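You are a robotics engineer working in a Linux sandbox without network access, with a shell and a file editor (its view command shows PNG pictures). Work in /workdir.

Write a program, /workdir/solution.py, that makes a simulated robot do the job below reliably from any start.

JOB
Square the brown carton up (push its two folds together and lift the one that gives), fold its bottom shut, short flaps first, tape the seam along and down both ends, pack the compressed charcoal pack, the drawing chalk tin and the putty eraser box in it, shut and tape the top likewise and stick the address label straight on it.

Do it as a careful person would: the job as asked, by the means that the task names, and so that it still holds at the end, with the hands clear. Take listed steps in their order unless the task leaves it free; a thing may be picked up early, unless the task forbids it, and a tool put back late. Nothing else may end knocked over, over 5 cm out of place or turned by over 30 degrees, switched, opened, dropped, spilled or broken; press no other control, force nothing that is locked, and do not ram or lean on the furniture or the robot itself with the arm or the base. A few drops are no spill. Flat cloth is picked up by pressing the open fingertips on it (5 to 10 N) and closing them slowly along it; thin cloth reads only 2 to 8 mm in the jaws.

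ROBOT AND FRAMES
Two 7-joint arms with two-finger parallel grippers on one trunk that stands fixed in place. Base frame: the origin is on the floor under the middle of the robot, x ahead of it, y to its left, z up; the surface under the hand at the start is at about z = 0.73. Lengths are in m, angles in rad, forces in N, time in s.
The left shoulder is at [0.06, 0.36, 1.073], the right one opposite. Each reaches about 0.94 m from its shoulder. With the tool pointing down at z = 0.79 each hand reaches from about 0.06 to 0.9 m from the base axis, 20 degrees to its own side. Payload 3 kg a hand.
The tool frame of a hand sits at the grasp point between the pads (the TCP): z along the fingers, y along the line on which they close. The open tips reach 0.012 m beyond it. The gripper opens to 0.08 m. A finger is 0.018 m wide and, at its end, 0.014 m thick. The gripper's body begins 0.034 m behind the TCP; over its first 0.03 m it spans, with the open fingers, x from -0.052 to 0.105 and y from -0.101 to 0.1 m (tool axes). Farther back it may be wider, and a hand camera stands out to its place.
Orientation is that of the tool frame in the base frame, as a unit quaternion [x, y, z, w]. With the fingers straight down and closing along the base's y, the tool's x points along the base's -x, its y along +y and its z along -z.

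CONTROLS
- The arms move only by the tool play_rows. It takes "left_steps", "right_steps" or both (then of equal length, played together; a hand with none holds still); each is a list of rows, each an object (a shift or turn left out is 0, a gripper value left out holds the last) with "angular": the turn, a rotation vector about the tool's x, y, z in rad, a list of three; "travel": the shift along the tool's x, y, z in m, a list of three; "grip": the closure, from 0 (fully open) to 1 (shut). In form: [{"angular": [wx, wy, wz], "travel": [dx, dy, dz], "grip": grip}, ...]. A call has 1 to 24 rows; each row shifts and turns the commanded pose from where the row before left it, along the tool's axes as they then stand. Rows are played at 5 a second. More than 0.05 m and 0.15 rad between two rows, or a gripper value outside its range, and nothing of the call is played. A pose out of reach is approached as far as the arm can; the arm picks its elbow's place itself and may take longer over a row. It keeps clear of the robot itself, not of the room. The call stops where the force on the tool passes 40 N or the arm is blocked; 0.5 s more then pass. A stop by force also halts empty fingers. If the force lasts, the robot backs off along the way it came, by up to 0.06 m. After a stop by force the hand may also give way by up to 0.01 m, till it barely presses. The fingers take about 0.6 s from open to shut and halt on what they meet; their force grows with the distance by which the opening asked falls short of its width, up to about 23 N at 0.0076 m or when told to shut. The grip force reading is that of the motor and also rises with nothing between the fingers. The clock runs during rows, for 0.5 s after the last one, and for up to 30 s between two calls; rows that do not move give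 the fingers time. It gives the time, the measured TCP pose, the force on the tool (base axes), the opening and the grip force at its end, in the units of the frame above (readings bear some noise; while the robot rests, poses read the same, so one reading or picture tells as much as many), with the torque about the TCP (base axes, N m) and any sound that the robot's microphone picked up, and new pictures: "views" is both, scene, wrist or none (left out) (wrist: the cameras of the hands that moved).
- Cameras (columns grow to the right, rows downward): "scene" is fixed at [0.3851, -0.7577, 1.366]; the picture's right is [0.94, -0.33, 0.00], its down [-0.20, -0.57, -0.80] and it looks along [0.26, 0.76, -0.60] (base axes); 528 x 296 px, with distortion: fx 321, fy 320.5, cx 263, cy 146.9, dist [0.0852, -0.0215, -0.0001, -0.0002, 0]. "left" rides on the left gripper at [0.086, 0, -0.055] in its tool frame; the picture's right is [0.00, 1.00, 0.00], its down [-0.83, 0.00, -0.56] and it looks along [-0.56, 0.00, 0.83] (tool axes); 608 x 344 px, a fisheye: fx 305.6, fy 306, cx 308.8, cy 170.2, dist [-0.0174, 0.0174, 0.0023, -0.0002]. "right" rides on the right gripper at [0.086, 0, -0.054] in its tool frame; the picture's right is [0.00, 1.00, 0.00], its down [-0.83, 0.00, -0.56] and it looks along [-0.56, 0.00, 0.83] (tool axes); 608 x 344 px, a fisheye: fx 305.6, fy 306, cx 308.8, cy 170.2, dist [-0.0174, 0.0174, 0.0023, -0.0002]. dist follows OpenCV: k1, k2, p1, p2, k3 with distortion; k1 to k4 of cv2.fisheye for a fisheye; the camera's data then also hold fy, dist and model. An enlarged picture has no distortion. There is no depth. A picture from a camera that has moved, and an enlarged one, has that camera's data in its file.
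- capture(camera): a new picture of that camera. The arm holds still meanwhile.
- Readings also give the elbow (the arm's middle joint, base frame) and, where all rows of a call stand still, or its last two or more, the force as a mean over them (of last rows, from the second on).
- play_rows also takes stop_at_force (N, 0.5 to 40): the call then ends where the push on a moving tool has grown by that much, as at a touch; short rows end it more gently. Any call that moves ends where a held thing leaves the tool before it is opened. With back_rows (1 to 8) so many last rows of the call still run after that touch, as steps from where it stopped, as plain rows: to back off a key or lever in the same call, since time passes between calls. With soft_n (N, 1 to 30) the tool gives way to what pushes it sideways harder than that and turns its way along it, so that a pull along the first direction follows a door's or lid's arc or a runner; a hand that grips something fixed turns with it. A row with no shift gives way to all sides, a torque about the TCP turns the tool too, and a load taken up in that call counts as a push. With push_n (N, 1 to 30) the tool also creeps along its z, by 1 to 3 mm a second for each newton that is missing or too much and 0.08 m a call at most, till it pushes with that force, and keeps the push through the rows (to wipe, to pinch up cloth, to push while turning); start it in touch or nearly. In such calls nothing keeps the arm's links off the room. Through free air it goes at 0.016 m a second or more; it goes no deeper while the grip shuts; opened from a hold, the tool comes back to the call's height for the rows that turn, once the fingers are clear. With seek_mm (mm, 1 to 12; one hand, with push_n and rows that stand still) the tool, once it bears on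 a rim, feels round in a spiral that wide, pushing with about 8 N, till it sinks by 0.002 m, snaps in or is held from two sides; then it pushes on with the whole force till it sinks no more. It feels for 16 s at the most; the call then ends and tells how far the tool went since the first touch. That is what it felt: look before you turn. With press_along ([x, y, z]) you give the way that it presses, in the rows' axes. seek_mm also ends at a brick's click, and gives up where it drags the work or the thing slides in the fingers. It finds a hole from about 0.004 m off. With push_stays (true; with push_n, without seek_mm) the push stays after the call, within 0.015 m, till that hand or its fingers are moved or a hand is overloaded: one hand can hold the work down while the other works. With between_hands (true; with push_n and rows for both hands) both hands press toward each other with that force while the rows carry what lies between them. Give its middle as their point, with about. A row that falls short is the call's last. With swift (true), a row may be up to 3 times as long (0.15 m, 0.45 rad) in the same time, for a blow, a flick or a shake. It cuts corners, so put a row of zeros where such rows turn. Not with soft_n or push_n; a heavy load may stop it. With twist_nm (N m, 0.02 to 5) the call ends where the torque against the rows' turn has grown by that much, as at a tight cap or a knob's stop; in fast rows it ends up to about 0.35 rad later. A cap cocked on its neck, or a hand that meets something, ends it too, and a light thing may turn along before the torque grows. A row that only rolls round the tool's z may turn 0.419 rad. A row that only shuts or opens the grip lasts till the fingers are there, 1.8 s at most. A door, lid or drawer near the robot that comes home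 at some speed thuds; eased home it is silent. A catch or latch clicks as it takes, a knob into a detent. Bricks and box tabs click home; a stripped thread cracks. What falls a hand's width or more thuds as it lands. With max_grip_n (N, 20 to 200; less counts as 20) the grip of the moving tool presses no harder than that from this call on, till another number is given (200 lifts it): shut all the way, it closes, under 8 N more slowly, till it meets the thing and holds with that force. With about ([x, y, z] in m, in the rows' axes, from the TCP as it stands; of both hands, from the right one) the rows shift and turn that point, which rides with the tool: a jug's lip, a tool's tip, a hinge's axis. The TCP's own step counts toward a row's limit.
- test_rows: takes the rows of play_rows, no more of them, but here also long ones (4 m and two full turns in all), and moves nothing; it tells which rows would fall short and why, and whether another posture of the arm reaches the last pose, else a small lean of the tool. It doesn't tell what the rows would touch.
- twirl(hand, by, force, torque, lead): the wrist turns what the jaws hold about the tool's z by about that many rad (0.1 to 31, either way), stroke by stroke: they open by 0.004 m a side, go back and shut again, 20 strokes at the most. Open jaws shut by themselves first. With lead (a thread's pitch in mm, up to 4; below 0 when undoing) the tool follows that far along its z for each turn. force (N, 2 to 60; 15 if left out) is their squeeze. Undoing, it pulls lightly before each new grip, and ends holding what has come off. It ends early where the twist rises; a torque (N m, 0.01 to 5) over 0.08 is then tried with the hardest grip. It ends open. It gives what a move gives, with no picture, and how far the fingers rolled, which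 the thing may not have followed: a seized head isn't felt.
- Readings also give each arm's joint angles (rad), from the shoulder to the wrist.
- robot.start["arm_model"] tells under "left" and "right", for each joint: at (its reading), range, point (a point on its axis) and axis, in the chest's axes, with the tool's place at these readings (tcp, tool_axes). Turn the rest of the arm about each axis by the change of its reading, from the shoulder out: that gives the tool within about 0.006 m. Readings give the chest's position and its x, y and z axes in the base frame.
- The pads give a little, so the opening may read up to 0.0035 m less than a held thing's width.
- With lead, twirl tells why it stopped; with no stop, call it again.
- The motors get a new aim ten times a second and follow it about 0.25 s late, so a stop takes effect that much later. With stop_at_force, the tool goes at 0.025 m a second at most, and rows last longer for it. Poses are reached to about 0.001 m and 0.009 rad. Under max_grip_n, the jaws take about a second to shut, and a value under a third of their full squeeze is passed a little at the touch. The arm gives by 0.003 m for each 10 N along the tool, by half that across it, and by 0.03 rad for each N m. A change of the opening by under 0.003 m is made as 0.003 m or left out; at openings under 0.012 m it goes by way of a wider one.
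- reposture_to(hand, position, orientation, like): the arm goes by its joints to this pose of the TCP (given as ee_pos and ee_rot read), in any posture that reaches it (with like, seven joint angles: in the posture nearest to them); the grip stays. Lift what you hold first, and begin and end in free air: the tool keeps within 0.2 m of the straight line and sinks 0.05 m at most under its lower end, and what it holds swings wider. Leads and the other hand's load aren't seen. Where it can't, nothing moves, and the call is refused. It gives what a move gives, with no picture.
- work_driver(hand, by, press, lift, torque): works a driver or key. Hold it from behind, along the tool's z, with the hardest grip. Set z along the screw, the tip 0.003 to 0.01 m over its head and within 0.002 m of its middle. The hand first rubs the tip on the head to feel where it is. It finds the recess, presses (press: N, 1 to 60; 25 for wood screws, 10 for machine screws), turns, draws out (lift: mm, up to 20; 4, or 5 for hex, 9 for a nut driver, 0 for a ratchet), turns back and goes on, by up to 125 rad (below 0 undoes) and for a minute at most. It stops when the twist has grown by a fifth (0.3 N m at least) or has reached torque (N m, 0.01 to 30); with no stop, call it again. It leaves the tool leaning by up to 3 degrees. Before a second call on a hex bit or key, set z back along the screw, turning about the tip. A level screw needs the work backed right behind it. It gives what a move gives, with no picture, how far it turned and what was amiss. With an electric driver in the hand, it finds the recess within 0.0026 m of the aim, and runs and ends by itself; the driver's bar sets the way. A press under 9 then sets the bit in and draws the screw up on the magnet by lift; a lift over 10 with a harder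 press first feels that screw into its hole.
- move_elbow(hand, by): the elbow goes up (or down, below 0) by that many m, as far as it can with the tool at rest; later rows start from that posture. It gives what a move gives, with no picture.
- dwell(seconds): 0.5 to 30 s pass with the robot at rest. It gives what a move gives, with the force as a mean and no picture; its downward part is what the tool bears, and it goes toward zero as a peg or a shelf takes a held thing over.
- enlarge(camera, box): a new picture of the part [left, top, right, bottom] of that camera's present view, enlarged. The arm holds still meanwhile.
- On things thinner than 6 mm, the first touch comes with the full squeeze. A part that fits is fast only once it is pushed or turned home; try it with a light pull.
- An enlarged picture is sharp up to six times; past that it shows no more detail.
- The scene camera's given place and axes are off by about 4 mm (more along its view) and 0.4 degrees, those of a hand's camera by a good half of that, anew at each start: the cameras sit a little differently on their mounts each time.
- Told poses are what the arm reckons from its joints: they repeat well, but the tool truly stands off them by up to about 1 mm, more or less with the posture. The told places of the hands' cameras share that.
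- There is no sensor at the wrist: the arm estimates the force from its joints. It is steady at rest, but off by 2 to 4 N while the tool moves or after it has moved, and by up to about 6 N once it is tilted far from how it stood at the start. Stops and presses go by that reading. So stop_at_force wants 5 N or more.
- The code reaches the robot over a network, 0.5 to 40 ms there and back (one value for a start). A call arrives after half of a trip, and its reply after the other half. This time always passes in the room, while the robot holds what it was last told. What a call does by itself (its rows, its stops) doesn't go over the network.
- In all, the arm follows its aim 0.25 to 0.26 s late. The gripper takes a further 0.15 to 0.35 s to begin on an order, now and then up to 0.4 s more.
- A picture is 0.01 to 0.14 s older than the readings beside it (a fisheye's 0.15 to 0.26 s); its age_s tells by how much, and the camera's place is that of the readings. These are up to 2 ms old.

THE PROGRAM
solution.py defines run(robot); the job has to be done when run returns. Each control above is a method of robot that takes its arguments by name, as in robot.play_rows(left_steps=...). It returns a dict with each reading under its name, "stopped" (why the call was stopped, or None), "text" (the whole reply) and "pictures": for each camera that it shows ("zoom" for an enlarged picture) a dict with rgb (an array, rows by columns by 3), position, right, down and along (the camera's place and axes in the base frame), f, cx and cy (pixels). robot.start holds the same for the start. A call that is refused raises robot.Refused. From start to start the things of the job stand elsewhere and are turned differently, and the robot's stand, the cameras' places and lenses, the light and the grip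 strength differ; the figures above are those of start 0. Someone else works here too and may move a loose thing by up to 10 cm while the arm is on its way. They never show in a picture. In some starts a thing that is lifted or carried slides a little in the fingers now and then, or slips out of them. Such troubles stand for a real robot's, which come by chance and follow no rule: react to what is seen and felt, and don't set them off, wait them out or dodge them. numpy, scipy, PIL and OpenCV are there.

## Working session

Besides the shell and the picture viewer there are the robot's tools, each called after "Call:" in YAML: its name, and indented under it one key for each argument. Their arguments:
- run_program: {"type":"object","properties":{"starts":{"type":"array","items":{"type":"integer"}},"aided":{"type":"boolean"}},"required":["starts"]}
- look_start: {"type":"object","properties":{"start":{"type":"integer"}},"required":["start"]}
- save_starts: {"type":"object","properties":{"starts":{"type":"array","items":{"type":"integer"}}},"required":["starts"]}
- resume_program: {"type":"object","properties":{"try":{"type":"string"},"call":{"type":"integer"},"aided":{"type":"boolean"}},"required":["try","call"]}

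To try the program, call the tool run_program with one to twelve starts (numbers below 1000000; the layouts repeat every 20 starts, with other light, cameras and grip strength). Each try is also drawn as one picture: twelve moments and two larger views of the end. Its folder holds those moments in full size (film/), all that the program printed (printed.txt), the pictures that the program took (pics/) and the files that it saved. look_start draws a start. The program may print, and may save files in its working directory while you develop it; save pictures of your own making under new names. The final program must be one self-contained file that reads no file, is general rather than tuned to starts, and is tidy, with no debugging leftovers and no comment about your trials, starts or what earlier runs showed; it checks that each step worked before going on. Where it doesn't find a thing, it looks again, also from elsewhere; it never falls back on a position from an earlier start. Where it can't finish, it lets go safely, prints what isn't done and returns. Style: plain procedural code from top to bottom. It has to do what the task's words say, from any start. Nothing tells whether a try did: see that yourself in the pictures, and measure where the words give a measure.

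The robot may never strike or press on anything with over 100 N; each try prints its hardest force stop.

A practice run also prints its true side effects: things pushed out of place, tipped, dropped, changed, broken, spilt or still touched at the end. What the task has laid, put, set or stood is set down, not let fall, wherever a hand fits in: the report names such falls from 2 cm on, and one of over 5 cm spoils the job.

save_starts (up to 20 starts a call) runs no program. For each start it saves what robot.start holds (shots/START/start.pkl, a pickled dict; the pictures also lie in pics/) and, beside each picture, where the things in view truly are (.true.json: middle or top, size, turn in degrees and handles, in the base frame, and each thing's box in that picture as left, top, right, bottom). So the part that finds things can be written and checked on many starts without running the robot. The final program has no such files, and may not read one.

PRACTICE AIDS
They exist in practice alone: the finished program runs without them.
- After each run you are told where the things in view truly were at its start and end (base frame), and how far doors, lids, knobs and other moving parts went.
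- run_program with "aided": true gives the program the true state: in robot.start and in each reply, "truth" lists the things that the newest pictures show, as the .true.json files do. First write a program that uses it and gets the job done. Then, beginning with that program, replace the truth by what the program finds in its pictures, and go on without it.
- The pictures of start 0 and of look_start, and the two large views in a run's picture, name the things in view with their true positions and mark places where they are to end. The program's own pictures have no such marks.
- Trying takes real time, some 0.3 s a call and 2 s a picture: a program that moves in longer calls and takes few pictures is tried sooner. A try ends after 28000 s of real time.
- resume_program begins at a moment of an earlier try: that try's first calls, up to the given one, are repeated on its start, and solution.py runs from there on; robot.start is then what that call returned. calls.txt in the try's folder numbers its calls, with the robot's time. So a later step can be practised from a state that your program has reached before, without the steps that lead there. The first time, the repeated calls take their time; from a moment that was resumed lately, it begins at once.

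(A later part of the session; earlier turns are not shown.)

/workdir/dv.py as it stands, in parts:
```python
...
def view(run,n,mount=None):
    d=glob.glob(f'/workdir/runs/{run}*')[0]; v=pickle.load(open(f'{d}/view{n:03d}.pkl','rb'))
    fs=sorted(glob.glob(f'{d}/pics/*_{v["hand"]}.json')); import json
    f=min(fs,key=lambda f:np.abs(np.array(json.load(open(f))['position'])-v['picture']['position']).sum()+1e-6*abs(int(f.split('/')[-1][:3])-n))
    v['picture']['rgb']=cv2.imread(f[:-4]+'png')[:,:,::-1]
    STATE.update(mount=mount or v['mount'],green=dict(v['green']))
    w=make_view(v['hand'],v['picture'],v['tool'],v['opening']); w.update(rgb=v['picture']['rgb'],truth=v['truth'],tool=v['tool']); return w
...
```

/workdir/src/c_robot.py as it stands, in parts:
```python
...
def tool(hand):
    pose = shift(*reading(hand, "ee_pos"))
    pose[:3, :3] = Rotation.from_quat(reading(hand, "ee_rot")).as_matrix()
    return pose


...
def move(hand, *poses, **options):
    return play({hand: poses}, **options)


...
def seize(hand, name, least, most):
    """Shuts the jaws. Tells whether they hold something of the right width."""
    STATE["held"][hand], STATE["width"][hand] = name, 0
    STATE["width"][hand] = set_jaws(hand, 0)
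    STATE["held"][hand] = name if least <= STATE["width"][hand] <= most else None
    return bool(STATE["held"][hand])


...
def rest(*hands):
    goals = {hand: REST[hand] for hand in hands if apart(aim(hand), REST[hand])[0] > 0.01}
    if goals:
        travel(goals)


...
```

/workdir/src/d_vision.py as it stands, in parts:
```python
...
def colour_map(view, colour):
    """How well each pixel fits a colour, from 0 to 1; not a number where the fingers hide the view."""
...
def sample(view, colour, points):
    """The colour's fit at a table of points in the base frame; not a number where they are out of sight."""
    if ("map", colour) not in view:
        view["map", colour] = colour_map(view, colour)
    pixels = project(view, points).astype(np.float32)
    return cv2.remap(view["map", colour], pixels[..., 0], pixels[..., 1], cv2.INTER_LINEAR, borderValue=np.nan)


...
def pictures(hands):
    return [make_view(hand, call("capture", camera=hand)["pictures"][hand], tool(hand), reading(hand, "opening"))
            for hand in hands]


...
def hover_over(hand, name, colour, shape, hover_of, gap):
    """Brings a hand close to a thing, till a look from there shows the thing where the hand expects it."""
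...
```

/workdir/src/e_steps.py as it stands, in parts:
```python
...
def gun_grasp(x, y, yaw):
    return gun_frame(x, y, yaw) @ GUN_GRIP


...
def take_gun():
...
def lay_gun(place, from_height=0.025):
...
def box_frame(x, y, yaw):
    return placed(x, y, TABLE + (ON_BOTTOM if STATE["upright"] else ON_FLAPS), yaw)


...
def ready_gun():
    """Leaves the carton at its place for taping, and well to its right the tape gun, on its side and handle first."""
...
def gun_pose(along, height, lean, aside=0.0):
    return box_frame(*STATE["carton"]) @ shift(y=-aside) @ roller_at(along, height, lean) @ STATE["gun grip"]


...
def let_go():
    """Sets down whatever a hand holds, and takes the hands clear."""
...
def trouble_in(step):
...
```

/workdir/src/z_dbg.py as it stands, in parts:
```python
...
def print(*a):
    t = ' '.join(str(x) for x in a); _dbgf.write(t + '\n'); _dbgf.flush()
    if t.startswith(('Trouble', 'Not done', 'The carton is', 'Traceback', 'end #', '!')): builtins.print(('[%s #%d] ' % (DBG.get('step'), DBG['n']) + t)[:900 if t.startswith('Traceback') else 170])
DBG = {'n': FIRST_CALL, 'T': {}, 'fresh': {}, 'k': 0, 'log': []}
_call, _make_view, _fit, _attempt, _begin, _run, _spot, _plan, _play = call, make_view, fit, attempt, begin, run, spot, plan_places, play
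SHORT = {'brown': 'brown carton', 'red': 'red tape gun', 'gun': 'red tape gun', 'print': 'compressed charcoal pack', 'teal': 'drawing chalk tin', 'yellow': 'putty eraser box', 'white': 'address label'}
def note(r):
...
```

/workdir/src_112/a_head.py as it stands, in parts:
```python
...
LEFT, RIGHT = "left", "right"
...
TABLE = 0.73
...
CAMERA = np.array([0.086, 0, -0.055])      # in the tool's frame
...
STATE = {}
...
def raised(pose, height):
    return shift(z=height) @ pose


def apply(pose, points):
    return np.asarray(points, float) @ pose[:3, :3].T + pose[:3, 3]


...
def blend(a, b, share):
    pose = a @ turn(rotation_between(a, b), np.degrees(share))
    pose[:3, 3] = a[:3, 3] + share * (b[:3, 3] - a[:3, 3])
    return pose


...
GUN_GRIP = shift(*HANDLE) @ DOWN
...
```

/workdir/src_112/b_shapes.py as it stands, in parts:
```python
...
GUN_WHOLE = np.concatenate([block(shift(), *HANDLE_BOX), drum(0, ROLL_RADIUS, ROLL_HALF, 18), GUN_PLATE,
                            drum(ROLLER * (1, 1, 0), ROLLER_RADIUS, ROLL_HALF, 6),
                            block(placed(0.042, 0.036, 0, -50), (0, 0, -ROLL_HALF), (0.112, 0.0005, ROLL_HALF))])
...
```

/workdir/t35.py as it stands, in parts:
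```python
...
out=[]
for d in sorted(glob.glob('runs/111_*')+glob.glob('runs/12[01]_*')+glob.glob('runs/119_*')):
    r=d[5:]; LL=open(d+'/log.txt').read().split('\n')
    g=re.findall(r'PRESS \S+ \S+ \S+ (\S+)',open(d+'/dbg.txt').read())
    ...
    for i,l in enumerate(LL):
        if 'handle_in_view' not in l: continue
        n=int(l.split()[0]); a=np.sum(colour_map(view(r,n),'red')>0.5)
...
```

```bash
cd /workdir && cat > t36.py <<'E'
from dv import *
ST=np.linspace(0.0,0.07,8); H=0.05
def widths(v):
    grid=np.stack(np.meshgrid(ST,np.arange(-0.025,0.025,0.0001),CAMERA[2]+H,indexing='ij'),-1)[:,:,0]
    return np.nansum(sample(v,'red',apply(v['tool'],grid))>0.5,axis=1)*0.0001
def true(v):
    t=v['truth'].get('red tape gun')
    if not t: return None
    c,h=apply(np.linalg.inv(v['tool']),[t['centre'],t['handles'][0]])
    d=c-h; s=d[2]/-d[0]
    return np.degrees(np.arctan(s)), 1000*(h[2]+s*h[0]), 1000*h[0]
for d in sorted(glob.glob('runs/111_*')+glob.glob('runs/12[01]_*')):
    r=d[5:]; LL=open(d+'/log.txt').read().split('\n'); w0=None
    for i,l in enumerate(LL):
        if 'handle_in_view' not in l: continue
        n=int(l.split()[0]); v=view(r,n); w=widths(v)
        if 'seize' in LL[i-1]: w0=w; t0=true(v); continue
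        if w0 is None: continue
        k=w0/np.maximum(w,1e-3); p=CAMERA+k[:,None]*(np.c_[ST,0*ST,0*ST+CAMERA[2]+H]-CAMERA)
        a,b=np.polyfit(p[:,0],p[:,2]-(CAMERA[2]+H),1); res=np.std(p[:,2]-a*p[:,0])
        t=true(v)
        print(r[4:],n,'est %.1f dz %.1f res %.1f'%(-np.degrees(np.arctan(a)),1000*b,1000*res),'true',np.round(np.subtract(t,t0),1) if t and t0 else None, (w0*1000).round(1)[::3] if n<150 and r[-1] in '135' else '')
E
python3 t36.py
```

```text
start112 145 est 0.8 dz 0.0 res 0.4 true [-0.  -0.4  0.8] 
start112 372 est 1.2 dz 0.3 res 0.5 true [0.4 0.2 0.2] 
start113 144 est -0.3 dz -0.0 res 0.8 true [ 1.1 -0.2 -0.9] [14.8 12.2 24.7]
start113 380 est 0.3 dz 0.2 res 0.4 true [ 0.8 -0.2 -0.9] 
start114 143 est 1.2 dz 0.9 res 0.4 true [0.8 0.6 0.3] 
start114 377 est 0.4 dz 0.1 res 1.3 true [0.7 0.6 0.7] 
start115 143 est 29.8 dz 40.8 res 25.2 true [ 0.3 24.7  1.5] [14.7 12.1 25.4]
start115 244 est -0.0 dz -0.9 res 0.7 true [ 0.1 -0.5 -0.1] 
start115 476 est -0.4 dz 0.1 res 0.6 true [ 0.2  0.4 -0.1] 
start116 143 est -0.2 dz -0.8 res 0.4 true [ 0.3 -0.3 -0.7] 
start116 369 est -0.1 dz -0.9 res 0.6 true [-0.1  0.3 -0.9] 
start117 146 est 1.2 dz 0.8 res 1.4 true [0.1 1.  1.2] 
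start117 392 est 1.4 dz 1.0 res 0.5 true [0.2 1.1 0.8] 
start118 143 est -2.8 dz -1.9 res 0.9 true [ 0.2 -0.9 -0.1] 
start118 375 est -0.3 dz 0.3 res 0.3 true [ 0.2 -1.  -0.4] 
start119 144 est -1.7 dz -1.2 res 1.5 true [0.4 0.5 0.3] 
start119 413 est -1.0 dz -0.6 res 1.2 true [-0.2  0.1 -0. ] 
start120 141 est 0.7 dz -0.3 res 0.4 true [ 0.2  0.4 -0.1] 
start120 374 est 0.6 dz 0.2 res 0.6 true [0.1 0.3 0.3] 
start121 148 est -0.6 dz 0.1 res 0.8 true [0.6 0.3 0. ] [14.4 12.  25.2]
start121 382 est -2.4 dz -1.5 res 0.9 true [0.3 0.5 0.8] 
start122 137 est -0.6 dz 0.1 res 0.9 true [-0.3 -0.2  0.1] 
start122 363 est -1.5 dz -0.6 res 0.5 true [ 0.4 -0.3  0.5] 
start123 146 est -0.1 dz -0.7 res 0.7 true [0.3 0.5 1.7] [14.7 12.5 24.5]
start123 385 est -0.5 dz -0.9 res 0.5 true [0.1 0.2 0.8] 
start200 144 est 0.3 dz -0.5 res 0.4 true [ 0.2 -1.  -0.5] 
start203 145 est 0.9 dz -1.0 res 0.6 true [ 1.  -0.6 -0.2] [14.5 11.9 25.8]
start204 151 est 0.6 dz 0.2 res 0.5 true [ 0.1 -0.  -1.1] 
start205 145 est 2.2 dz 1.6 res 0.3 true [0.2 0.1 0.1] [14.8 12.  25.7]
start206 148 est -0.8 dz 0.2 res 0.5 true [ 0.4 -0.  -0.1] 
start207 145 est -0.7 dz -0.0 res 0.4 true [-0.   0.5  0.3] 
start209 145 est -1.7 dz -1.0 res 0.8 true [ 0.7  0.3 -0.1] 
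start209 567 est 1.4 dz -0.3 res 0.6 true [2.4 0.5 0.2] 
start210 148 est -1.0 dz -0.0 res 0.4 true [ 0.1 -0.5 -0. ] 
start134 148 est 10.1 dz 1.4 res 1.6 true [ 7.6 -0.  -1.1] 
start134 177 est 2.2 dz -0.6 res 0.7 true [ 1.6 -0.1  0.1] 
start134 423 est 5.3 dz 1.3 res 1.0 true [ 2.3 -0.4  0.4] 
start135 146 est 2.6 dz 1.4 res 0.7 true [0.8 0.4 1.5] [14.6 12.  26.4]
start135 393 est 2.0 dz 0.2 res 0.6 true [0.3 0.5 0.7] 
start136 146 est -0.7 dz -0.8 res 0.4 true [-0.1  0.7 -0.5] 
start136 373 est 0.1 dz -0.3 res 0.5 true [-0.1 -0.1 -0. ] 
start137 152 est 1.1 dz 0.7 res 0.5 true [-0.   1.1  0.7] 
start137 411 est -0.0 dz 0.2 res 0.5 true [0.1 1.1 0.7] 
start138 145 est 0.3 dz 0.9 res 0.5 true [-0.3 -0.5 -0.5] 
start138 389 est 0.5 dz 0.8 res 0.5 true [ 0.1 -0.8  0. ] 
start139 147 est 31.3 dz 34.3 res 38.7 true [29.3 33.   9. ] 
start139 178 est 2.5 dz 1.1 res 0.5 true [0.3 0.5 0.7] 
start139 472 est 2.1 dz 0.8 res 0.4 true [0.6 0.5 0.7] 
start140 145 est -0.2 dz -0.5 res 0.6 true [-0.1  0.   0.3] 
start140 406 est 0.4 dz -0.1 res 0.4 true [ 0.2 -0.1  0.1] 
start141 151 est 1.5 dz 1.1 res 0.3 true [-0.2  0.4  0.3] 
start141 399 est 1.6 dz 1.2 res 0.3 true [ 0.3  0.2 -0.4] 
start142 142 est 0.1 dz -0.5 res 0.6 true [-0.3 -0.6  0.8] 
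start143 144 est 5.1 dz 1.0 res 1.1 true [ 4.5  0.1 -0.8] [14.8 12.  25.3]
start143 392 est 6.9 dz 1.1 res 1.5 true [5.6 0.3 0.1] 
start143 445 est 27.0 dz 16.3 res 5.8 true [ 7.9 -0.   0.3] 
start143 474 est 30.8 dz 17.8 res 20.6 true [17.9  0.5 -2.7] 
start143 503 est 8.9 dz 1.5 res 1.3 true [ 7.   0.3 -0.5] 
start143 532 est 29.5 dz 17.4 res 6.2 true [ 9.6  0.1 -0.6] 
start143 563 est 31.4 dz 37.0 res 42.2 true [15.2  0.2 -3.3] 
start143 592 est 30.4 dz 54.9 res 39.0 true [ 1.1 26.6  6.7] 
start143 652 est 31.7 dz 25.5 res 39.6 true [18.1  0.4 -2. ] 
start143 683 est 3.7 dz 0.7 res 1.0 true [ 3.7  0.8 -0.7] 
start144 150 est -1.2 dz -0.3 res 0.6 true [-0.1  0.3  0.6] 
start144 431 est 0.9 dz 1.1 res 0.3 true [0.4 0.4 0.4] 
start145 147 est 29.7 dz 42.8 res 21.1 true [ 9.9 26.7  5.5] [14.6 12.  25.4]
start145 178 est 1.1 dz 0.7 res 0.5 true [-0.4 -0.4 -0.9] 
start145 467 est 0.4 dz 0.3 res 0.3 true [ 0.5  0.1 -0.5] 
```

```bash
cd /workdir && ls runs/121_start143/state_* && cat > x.py <<'E'
def experiment():
    def show(t):
        pictures([RIGHT]); g=DBG['fresh'].get('red tape gun')
        c,h=apply(np.linalg.inv(tool(RIGHT)),[g['centre'],g['handles'][0]]); d=c-h; s=d[2]/-d[0]
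        print(t,'%.1f %.1f'%(np.degrees(np.arctan(s)), 1000*(h[2]+s*h[0])),end='; ')
    box = box_frame(*STATE["carton"])
    beside = gun_grasp(box[0, 3] + 0.075, box[1, 3] - 0.27, 0)
    rest(LEFT)
    for k in range(3):
        take_gun(); show('lift')
        move(RIGHT, raised(beside, 0.025)); show('lat')
        move(RIGHT, raised(beside, 0.11), speed=0.1); show('rise')
        move(RIGHT, gun_pose(0.09, -0.03, 0, 0.22), speed=0.1); show('rot')
        move(RIGHT, raised(beside, 0.15), raised(beside, 0.025), speed=0.12); show('back')
        lay_gun('aside'); print()
E
python3 mkx.py 121_start143 15 372 x.py
```

```text
runs/121_start143/state_00_0.pkl
runs/121_start143/state_01_12.pkl
runs/121_start143/state_02_26.pkl
runs/121_start143/state_03_59.pkl
runs/121_start143/state_04_77.pkl
runs/121_start143/state_05_102.pkl
runs/121_start143/state_06_124.pkl
runs/121_start143/state_07_180.pkl
runs/121_start143/state_08_182.pkl
runs/121_start143/state_09_198.pkl
runs/121_start143/state_10_226.pkl
runs/121_start143/state_11_263.pkl
runs/121_start143/state_12_288.pkl
runs/121_start143/state_13_313.pkl
runs/121_start143/state_14_350.pkl
runs/121_start143/state_15_372.pkl
runs/121_start143/state_16_721.pkl
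runs/121_start143/state_17_742.pkl
runs/121_start143/state_18_755.pkl
runs/121_start143/state_19_771.pkl
runs/121_start143/state_20_773.pkl
```

Call:
resume_program:
  try: "121_start143"
  call: 372
  aided: true

```text
start 143: the program ran to its end; ended at 756 s after 62 calls; force stops 0; side effects: none; picture: runs/122_start143/film.png
truly, at the start (base frame, m): brown carton middle [0.541, -0.174, 0.732], turned -82.0 degrees; compressed charcoal pack middle [0.55, 0.145, 0.76], turned -88.0 degrees; brown carton inside top [0.502, -0.179, 0.813], turned -82.0 degrees; drawing chalk tin middle [0.459, 0.157, 0.759], turned -88.0 degrees; putty eraser box middle [0.473, 0.043, 0.765], turned 2.0 degrees; address label middle [0.663, 0.122, 0.805], turned -104.0 degrees; order board middle [0.506, 0.114, 0.746], turned -88.0 degrees; brown carton front bottom flap middle [0.456, -0.186, 0.732], turned to 0.0 degrees (shut 90.0, open 0.0); brown carton left bottom flap middle [0.455, -0.156, 0.738], turned to 0.0 degrees (shut 90.0, open 0.0); brown carton back bottom flap middle [0.478, -0.344, 0.741], turned to 0.0 degrees (shut 90.0, open 0.0); brown carton left wall middle [0.537, -0.144, 0.738], turned to 2.0 degrees (shut 90.0, open 0.0); brown carton back wall middle [0.564, -0.332, 0.741], turned to 178.0 degrees (shut 90.0, open 0.0); label feeder middle [0.688, 0.115, 0.767], turned -104.0 degrees; brown carton left top flap middle [0.618, -0.132, 0.738], turned to 0.0 degrees (shut 90.0, open 0.0); brown carton front top flap middle [0.627, -0.162, 0.732], turned to 0.0 degrees (shut 90.0, open 0.0); brown carton back top flap middle [0.649, -0.32, 0.741], turned to 0.0 degrees (shut 90.0, open 0.0)
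truly, at the end (base frame, m): brown carton middle [0.624, -0.294, 0.777], turned 179.0 degrees; compressed charcoal pack middle [0.623, -0.208, 0.745], turned -91.0 degrees; brown carton inside top [0.625, -0.212, 0.738], turned 179.0 degrees; drawing chalk tin middle [0.624, -0.211, 0.768], turned -92.0 degrees; putty eraser box middle [0.624, -0.207, 0.796], turned 89.0 degrees; address label middle [0.663, 0.122, 0.805], turned -104.0 degrees; red tape gun middle [0.568, -0.739, 0.759], turned 0.0 degrees; order board middle [0.506, 0.114, 0.746], turned -88.0 degrees; label feeder middle [0.688, 0.115, 0.767], turned -104.0 degrees; brown carton back top flap middle [0.623, -0.162, 0.848], turned to 52.1 degrees (shut 90.0, open 0.0)
truly, parts that move: brown carton front bottom flap turns from 90 (shut) to 0 (open) degrees: 0 at the start, 0 to 90.3 on the way, 90 at the end; brown carton left bottom flap turns from 90 (shut) to 0 (open) degrees: 0 at the start, 0 to 153.5 on the way, 89.7 at the end; brown carton back bottom flap turns from 90 (shut) to 0 (open) degrees: 0 at the start, -2.4 to 90 on the way, 90 at the end; brown carton left wall turns from 90 (shut) to 0 (open) degrees: 2 at the start, 2 to 135 on the way, 89.2 at the end; brown carton back wall turns from 90 (shut) to 0 (open) degrees: 178 at the start, 45 to 178 on the way, 90.8 at the end; brown carton left top flap turns from 90 (shut) to 0 (open) degrees: 0 at the start, 0 to 150.4 on the way, 87.9 at the end; brown carton front top flap turns from 90 (shut) to 0 (open) degrees: 0 at the start, -85.4 to 90 on the way, 52.5 at the end; brown carton back top flap turns from 90 (shut) to 0 (open) degrees: 0 at the start, -84.5 to 89.4 on the way, 52.1 at the end
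  fit 376 red gun_ q1.00 (0.608 -0.727 0.5) err 3.0 3.5 0.5 
lift 5.7 -1.1; lat 6.2 -0.8; rise 6.7 -0.8; rot 9.3 -1.3; back 8.4 -1.0; 
  fit 396 red gun_ q1.00 (0.607 -0.726 0.8) err 2.1 3.8 0.8 
lift 0.2 -0.8; lat 8.3 -0.5; rise 8.3 -0.4; rot 10.6 -0.6; back 8.7 -0.3; 
  fit 416 red gun_ q1.00 (0.606 -0.727 0.6) err 2.2 4.0 0.6 
lift 0.0 -0.5; lat 0.4 -0.5; rise 0.6 -1.4; rot 3.7 -0.6; back 7.9 -0.2; 
end #434 t756 cpu 2
```

```bash
cd /workdir && cat > x.py <<'E'
def skimming(pose):
    return raised(pose, TABLE + 0.008 - apply(pose @ np.linalg.inv(GUN_GRIP), GUN_WHOLE)[..., 2].min())
def experiment():
    def show(t):
        pictures([RIGHT]); g=DBG['fresh'].get('red tape gun')
        c,h=apply(np.linalg.inv(tool(RIGHT)),[g['centre'],g['handles'][0]]); d=c-h; s=d[2]/-d[0]
        print(t,'%.1f %.1f f%.3f'%(np.degrees(np.arctan(s)), 1000*(h[2]+s*h[0]), g['foot_top_z'][0]-TABLE),end='; ')
    box = box_frame(*STATE["carton"])
    beside = gun_grasp(box[0, 3] + 0.06, box[1, 3] - 0.27, 0)
    rest(LEFT)
    for k in range(4):
        found = hover_over(RIGHT, "tape gun", "red", gun_shape, lambda *gun: raised(gun_grasp(*gun), 0.17), 0.056)
        grasp = gun_grasp(*found)
        move(RIGHT, raised(grasp, 0.055)); move(RIGHT, grasp, touch=12); seize(RIGHT, "tape gun", 0.017, 0.027)
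        STATE["gun grip"]=GUN_GRIP; show('seat')
        up=gun_pose(0.09, -0.03, 0, 0.22)
        move(RIGHT, skimming(grasp), skimming(beside))
        if k==0: show('lat')
        if k==0:
            for s in (0.1,0.2,0.3,0.4,0.5): move(RIGHT, skimming(blend(beside,up,s)),speed=0.1); show(s)
        else: move(RIGHT, *[skimming(blend(beside,up,s)) for s in (0.1,0.2,0.3,0.4,0.5)], up, speed=0.1)
        move(RIGHT, up, speed=0.1); show('up')
        move(RIGHT, raised(beside, 0.15), raised(beside, 0.025), speed=0.12)
        lay_gun('aside'); print()
E
python3 mkx.py 121_start143 15 372 x.py
```

```text
(no output)
```

Call:
resume_program:
  try: "121_start143"
  call: 372
  aided: true

```text
start 143: the program ran to its end; ended at 686 s after 14 calls; force stops 0; side effects: none; picture: runs/123_start143/film.png
truly, at the start (base frame, m): brown carton middle [0.541, -0.174, 0.732], turned -82.0 degrees; compressed charcoal pack middle [0.55, 0.145, 0.76], turned -88.0 degrees; brown carton inside top [0.502, -0.179, 0.813], turned -82.0 degrees; drawing chalk tin middle [0.459, 0.157, 0.759], turned -88.0 degrees; putty eraser box middle [0.473, 0.043, 0.765], turned 2.0 degrees; address label middle [0.663, 0.122, 0.805], turned -104.0 degrees; order board middle [0.506, 0.114, 0.746], turned -88.0 degrees; brown carton front bottom flap middle [0.456, -0.186, 0.732], turned to 0.0 degrees (shut 90.0, open 0.0); brown carton left bottom flap middle [0.455, -0.156, 0.738], turned to 0.0 degrees (shut 90.0, open 0.0); brown carton back bottom flap middle [0.478, -0.344, 0.741], turned to 0.0 degrees (shut 90.0, open 0.0); brown carton left wall middle [0.537, -0.144, 0.738], turned to 2.0 degrees (shut 90.0, open 0.0); brown carton back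 wall middle [0.564, -0.332, 0.741], turned to 178.0 degrees (shut 90.0, open 0.0); label feeder middle [0.688, 0.115, 0.767], turned -104.0 degrees; brown carton left top flap middle [0.618, -0.132, 0.738], turned to 0.0 degrees (shut 90.0, open 0.0); brown carton front top flap middle [0.627, -0.162, 0.732], turned to 0.0 degrees (shut 90.0, open 0.0); brown carton back top flap middle [0.649, -0.32, 0.741], turned to 0.0 degrees (shut 90.0, open 0.0)
truly, at the end (base frame, m): brown carton middle [0.624, -0.294, 0.777], turned 179.0 degrees; address label middle [0.663, 0.122, 0.805], turned -104.0 degrees; red tape gun middle [0.644, -0.511, 0.759], turned 0.0 degrees; brown carton front top flap middle [0.624, -0.261, 0.848], turned to 52.5 degrees (shut 90.0, open 0.0); brown carton front bottom flap middle [0.624, -0.253, 0.732], turned to 90.0 degrees (shut 90.0, open 0.0); brown carton left top flap middle [0.695, -0.213, 0.821], turned to 87.9 degrees (shut 90.0, open 0.0); brown carton right top flap middle [0.552, -0.211, 0.821], turned to 87.9 degrees (shut 90.0, open 0.0); brown carton right wall middle [0.512, -0.211, 0.777], turned to 89.2 degrees (shut 90.0, open 0.0); brown carton back top flap middle [0.623, -0.162, 0.848], turned to 52.1 degrees (shut 90.0, open 0.0); order board middle [0.506, 0.114, 0.746], turned -88.0 degrees; brown carton back wall middle [0.623, -0.13, 0.777], turned to 90.8 degrees (shut 90.0, open 0.0); label feeder middle [0.688, 0.115, 0.767], turned -104.0 degrees; leaflet middle [0.944, -0.16, 0.863], turned -80.0 degrees
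truly, parts that move: brown carton front bottom flap turns from 90 (shut) to 0 (open) degrees: 0 at the start, 0 to 90 on the way, 90 at the end; brown carton left bottom flap turns from 90 (shut) to 0 (open) degrees: 0 at the start, 0 to 0 on the way, 0 at the end; brown carton back bottom flap turns from 90 (shut) to 0 (open) degrees: 0 at the start, 0 to 0 on the way, 0 at the end; brown carton left wall turns from 90 (shut) to 0 (open) degrees: 2 at the start, 2 to 2 on the way, 2 at the end; brown carton back wall turns from 90 (shut) to 0 (open) degrees: 178 at the start, 90.8 to 178 on the way, 90.8 at the end; brown carton left top flap turns from 90 (shut) to 0 (open) degrees: 0 at the start, 0 to 87.9 on the way, 87.9 at the end; brown carton front top flap turns from 90 (shut) to 0 (open) degrees: 0 at the start, 0 to 52.5 on the way, 52.5 at the end; brown carton back top flap turns from 90 (shut) to 0 (open) degrees: 0 at the start, 0 to 52.1 on the way, 52.1 at the end
  fit 376 red gun_ q1.00 (0.607 -0.727 0.5) err 3.0 3.4 0.5 
seat 0.0 -1.2 f0.000; lat 2.3 -0.7 f0.000; 0.1 3.1 -0.8 f-0.002;    #385 experiment:1788 stopped in row 2 (right hand): the held thing left the tool; the commanded pose is now the measured one
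Traceback (most recent call last):
  File "solution.py", line 1726, in run
    try: _run(robot)
         ~~~~^^^^^^^
  File "solution.py", line 1795, in _run
    begin(robot); experiment()
                  ~~~~~~~~~~^^
  File "solution.py", line 1788, in experiment
    for s in (0.1,0.2,0.3,0.4,0.5): move(RIGHT, skimming(blend(beside,up,s)),speed=0.1); show(s)
                                    ~~~~^^^^^^^^^^^^^^^^^^^^^^^^^^^^^^^^^^^^^^^^^^^^^^^
  File "solution.py", line 408, in move
    return play({hand: poses}, **options)
  File "solution.py", line 383, in play
    check_holds(hands, "left the tool" in reply["text"], reply["stopped"] and not touch)
    ~~~~~~~~~~~^^^^^^^^^^^^^^^^^^^^^^^^^^^^^^^^^^^^^^^^^^^^^^^^^^^^^^^^^^^^^^^^^^^^^^^^^
  File "solution.py", line 404, in check_holds
    raise Slip(f"the {name} slipped out of the jaws")
<run_path>.Slip: the tape gun slipped out of the jaws

end #386 t686 cpu 1
```

```bash
cd /workdir && cat runs/123_start143/log.txt | tail -6 | cut -d'|' -f1,2 | cut -c1-150; cat > x.py <<'E'
def skimming(pose):
    return raised(pose, TABLE + 0.008 - apply(pose @ np.linalg.inv(GUN_GRIP), GUN_WHOLE)[..., 2].min())
def experiment():
    def show(t):
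        pictures([RIGHT]); g=DBG['fresh'].get('red tape gun')
        c,h=apply(np.linalg.inv(tool(RIGHT)),[g['centre'],g['handles'][0]]); d=c-h; s=d[2]/-d[0]
        print(t,'%.1f %.1f f%.3f'%(np.degrees(np.arctan(s)), 1000*(h[2]+s*h[0]), g['foot_top_z'][0]-TABLE),end='; ')
    box = box_frame(*STATE["carton"])
    beside = gun_grasp(box[0, 3] + 0.06, box[1, 3] - 0.27, 0)
    rest(LEFT)
    global fit
    fit=_fit
    def one():
        found = hover_over(RIGHT, "tape gun", "red", gun_shape, lambda *gun: raised(gun_grasp(*gun), 0.17), 0.056)
        grasp = gun_grasp(*found)
        move(RIGHT, raised(grasp, 0.055)); move(RIGHT, grasp, touch=12); seize(RIGHT, "tape gun", 0.017, 0.027)
        STATE["gun grip"]=GUN_GRIP; show('seat')
        up=gun_pose(0.09, -0.03, 0, 0.22)
        move(RIGHT, skimming(grasp), skimming(beside))
        move(RIGHT, *[skimming(blend(beside,up,s)) for s in (0.1,0.2,0.3,0.4,0.5)], up, speed=0.1)
        show('up')
        move(RIGHT, raised(beside, 0.15), raised(beside, 0.025), speed=0.12)
        lay_gun('aside'); print()
    for k in range(6):
        if trouble_in(one): let_go(); ready_gun()
E
python3 mkx.py 121_start143 15 372 x.py
```

```text
381 t683 play experiment:1785<_run:1795 | R[0.6098, -0.5075, 0.7657] F[0.9, -0.4, -6.4] o0.0220 E[ 0.3  -0.4   1.29] 
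382 t0 capt pictures:697<show:1773 |  
383 t684 play experiment:1788<_run:1795 | R[0.623, -0.4985, 0.7924] F[1.4, 0.8, -4.8] o0.0220 E[ 0.3  -0.41  1.29] 
384 t0 capt pictures:697<show:1773 |  
385 t685 play experiment:1788<_run:1795 | R[0.6361, -0.4921, 0.8198] F[1.4, -0.9, -0.5] o0.0000 E[ 0.31 -0.42  1.28] 
386 t686 play set_jaws:417<check_holds:398 | R[0.6361, -0.4921, 0.8198] F[0.9, -0.8, -0.9] o0.0000 E[ 0.31 -0.42  1.28] 
```

Call:
resume_program:
  try: "121_start143"
  call: 372
  aided: true

```text
start 143: the program ran to its end; ended at 880 s after 115 calls; force stops 0; side effects: none; picture: runs/124_start143/film.png
truly, at the start (base frame, m): brown carton middle [0.541, -0.174, 0.732], turned -82.0 degrees; compressed charcoal pack middle [0.55, 0.145, 0.76], turned -88.0 degrees; brown carton inside top [0.502, -0.179, 0.813], turned -82.0 degrees; drawing chalk tin middle [0.459, 0.157, 0.759], turned -88.0 degrees; putty eraser box middle [0.473, 0.043, 0.765], turned 2.0 degrees; address label middle [0.663, 0.122, 0.805], turned -104.0 degrees; order board middle [0.506, 0.114, 0.746], turned -88.0 degrees; brown carton front bottom flap middle [0.456, -0.186, 0.732], turned to 0.0 degrees (shut 90.0, open 0.0); brown carton left bottom flap middle [0.455, -0.156, 0.738], turned to 0.0 degrees (shut 90.0, open 0.0); brown carton back bottom flap middle [0.478, -0.344, 0.741], turned to 0.0 degrees (shut 90.0, open 0.0); brown carton left wall middle [0.537, -0.144, 0.738], turned to 2.0 degrees (shut 90.0, open 0.0); brown carton back wall middle [0.564, -0.332, 0.741], turned to 178.0 degrees (shut 90.0, open 0.0); label feeder middle [0.688, 0.115, 0.767], turned -104.0 degrees; brown carton left top flap middle [0.618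, -0.132, 0.738], turned to 0.0 degrees (shut 90.0, open 0.0); brown carton front top flap middle [0.627, -0.162, 0.732], turned to 0.0 degrees (shut 90.0, open 0.0); brown carton back top flap middle [0.649, -0.32, 0.741], turned to 0.0 degrees (shut 90.0, open 0.0)
truly, at the end (base frame, m): brown carton middle [0.622, -0.292, 0.777], turned -180.0 degrees; brown carton inside top [0.621, -0.21, 0.738], turned -180.0 degrees; address label middle [0.663, 0.122, 0.805], turned -104.0 degrees; red tape gun middle [0.568, -0.739, 0.759], turned 0.0 degrees; order board middle [0.506, 0.114, 0.746], turned -88.0 degrees; label feeder middle [0.688, 0.115, 0.767], turned -104.0 degrees; brown carton back top flap middle [0.619, -0.161, 0.848], turned to 53.1 degrees (shut 90.0, open 0.0)
truly, parts that move: brown carton front bottom flap turns from 90 (shut) to 0 (open) degrees: 0 at the start, 0 to 90 on the way, 90 at the end; brown carton left bottom flap turns from 90 (shut) to 0 (open) degrees: 0 at the start, 0 to 0 on the way, 0 at the end; brown carton back bottom flap turns from 90 (shut) to 0 (open) degrees: 0 at the start, 0 to 0 on the way, 0 at the end; brown carton left wall turns from 90 (shut) to 0 (open) degrees: 2 at the start, 2 to 2 on the way, 2 at the end; brown carton back wall turns from 90 (shut) to 0 (open) degrees: 178 at the start, 90.8 to 178 on the way, 90.8 at the end; brown carton left top flap turns from 90 (shut) to 0 (open) degrees: 0 at the start, 0 to 90 on the way, 87.9 at the end; brown carton front top flap turns from 90 (shut) to 0 (open) degrees: 0 at the start, 0 to 90.3 on the way, 53.2 at the end; brown carton back top flap turns from 90 (shut) to 0 (open) degrees: 0 at the start, 0 to 90.3 on the way, 53.1 at the end
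seat 0.0 -1.1 f0.000; up 3.1 -0.7 f0.054; 
seat 0.2 -0.8 f0.000;    #396 one:1788 stopped in row 5 (right hand): the held thing left the tool; the commanded pose is now the measured one
Trouble: the tape gun slipped out of the jaws
seat 0.2 -0.8 f0.000;    #410 one:1788 stopped in row 13 (right hand): the held thing left the tool; the commanded pose is now the measured one
Trouble: the tape gun slipped out of the jaws
seat -0.1 -0.6 f0.000; up 3.0 -0.3 f0.053; 
seat 0.0 -0.7 f0.000; up 3.2 -0.8 f0.057; 
seat -0.4 -0.5 f0.000; up 2.4 -0.3 f0.053; 
end #487 t880 cpu 3
```

```bash
cd /workdir && cat > t36.py <<'E'
from dv import *
def true(v):
    t=v['truth'].get('red tape gun')
    if not t: return None
    c,h=apply(np.linalg.inv(v['tool']),[t['centre'],t['handles'][0]])
    d=c-h; s=d[2]/-d[0]
    return np.degrees(np.arctan(s)), 1000*(h[2]+s*h[0]), 1000*h[0]
def widths(v):
    v['hidden']=0*v['hidden']
    red=colour_map(v,'red')>0.5
    return red[:340].reshape(10,-1).sum(axis=1)/34
out=[]
for d in sorted(glob.glob('runs/111_*')+glob.glob('runs/12[01]_*')):
    r=d[5:]; LL=open(d+'/log.txt').read().split('\n'); w0=None
    for i,l in enumerate(LL):
        if 'handle_in_view' not in l: continue
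        n=int(l.split()[0]); v=view(r,n); w=widths(v)
        if 'seize' in LL[i-1]: w0=w; t0=true(v); continue
        t=true(v)
        if w0 is None or not t or not t0: continue
        out.append((r,n,np.subtract(t,t0),w,w0))
pickle.dump(out,open('v/w.pkl','wb'))
for r,n,t,w,w0 in out:
    if abs(t[0])>1.5 or abs(t[1])>3: print(r[9:],n,t.round(1)[:2],np.round(100*(w/w0-1)).astype(int))
R=np.array([100*(w/w0-1) for r,n,t,w,w0 in out if abs(t[0])<1.5 and abs(t[1])<3])
print(R.mean(0).round(1),R.std(0).round(1),np.abs(R).max(0).round(1),out[0][4].round())
E
python3 t36.py
```

```text
115 143 [ 0.3 24.7] [-37 -38 -38 -38 -39 -39 -39 -36 -72 -95]
209 567 [2.4 0.5] [  7   6   5   4   3   2   1   0   3 -23]
134 148 [ 7.6 -0. ] [31 28 26 23 20 17 15  7  8 39]
134 177 [ 1.6 -0.1] [ 6  6  5  4  3  2  1  1  4 -5]
134 423 [ 2.3 -0.4] [9 9 8 7 6 5 5 2 6 2]
139 147 [29.3 33. ] [  62   50   38   26   13   -6  -28  -68  -98 -100]
143 144 [4.5 0.1] [ 18  16  15  13  10   8   7   6   1 -19]
143 392 [5.6 0.3] [ 23  21  19  17  14  13  11   7   0 -22]
143 445 [ 7.9 -0. ] [ 41  37  35  32  29  28  24  12   5 -65]
143 474 [17.9  0.5] [122 125 131 140 150 159 162 138 -49 -97]
143 503 [7.  0.3] [ 33  30  27  25  22  19  15   8   2 -27]
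143 532 [9.6 0.1] [ 54  51  47  42  38  33  26  10   1 -75]
143 563 [15.2  0.2] [117 117 118 119 113  97  40 -24 -94 -96]
143 592 [ 1.1 26.6] [-39 -40 -40 -41 -41 -41 -41 -40 -91 -87]
143 652 [18.1  0.4] [125 129 136 146 156 165 168 137 -57 -99]
143 683 [3.7 0.8] [ 14  13  11   9   8   7   5   4   0 -16]
145 147 [ 9.9 26.7] [-24 -26 -28 -30 -32 -34 -37 -48 -98 -93]
[ 0.7  0.4 -0.1 -0.8 -1.7 -1.9 -1.  -0.9  0.2  7.5] [ 1.   0.9  0.9  0.9  0.9  1.2  1.3  1.6  3.1 41.6] [  3.9   3.4   2.8   2.4   2.9   3.7   3.2   3.9   8.9 124.8] [147. 142. 137. 130. 123. 113. 102.  88.  73.  50.]
```

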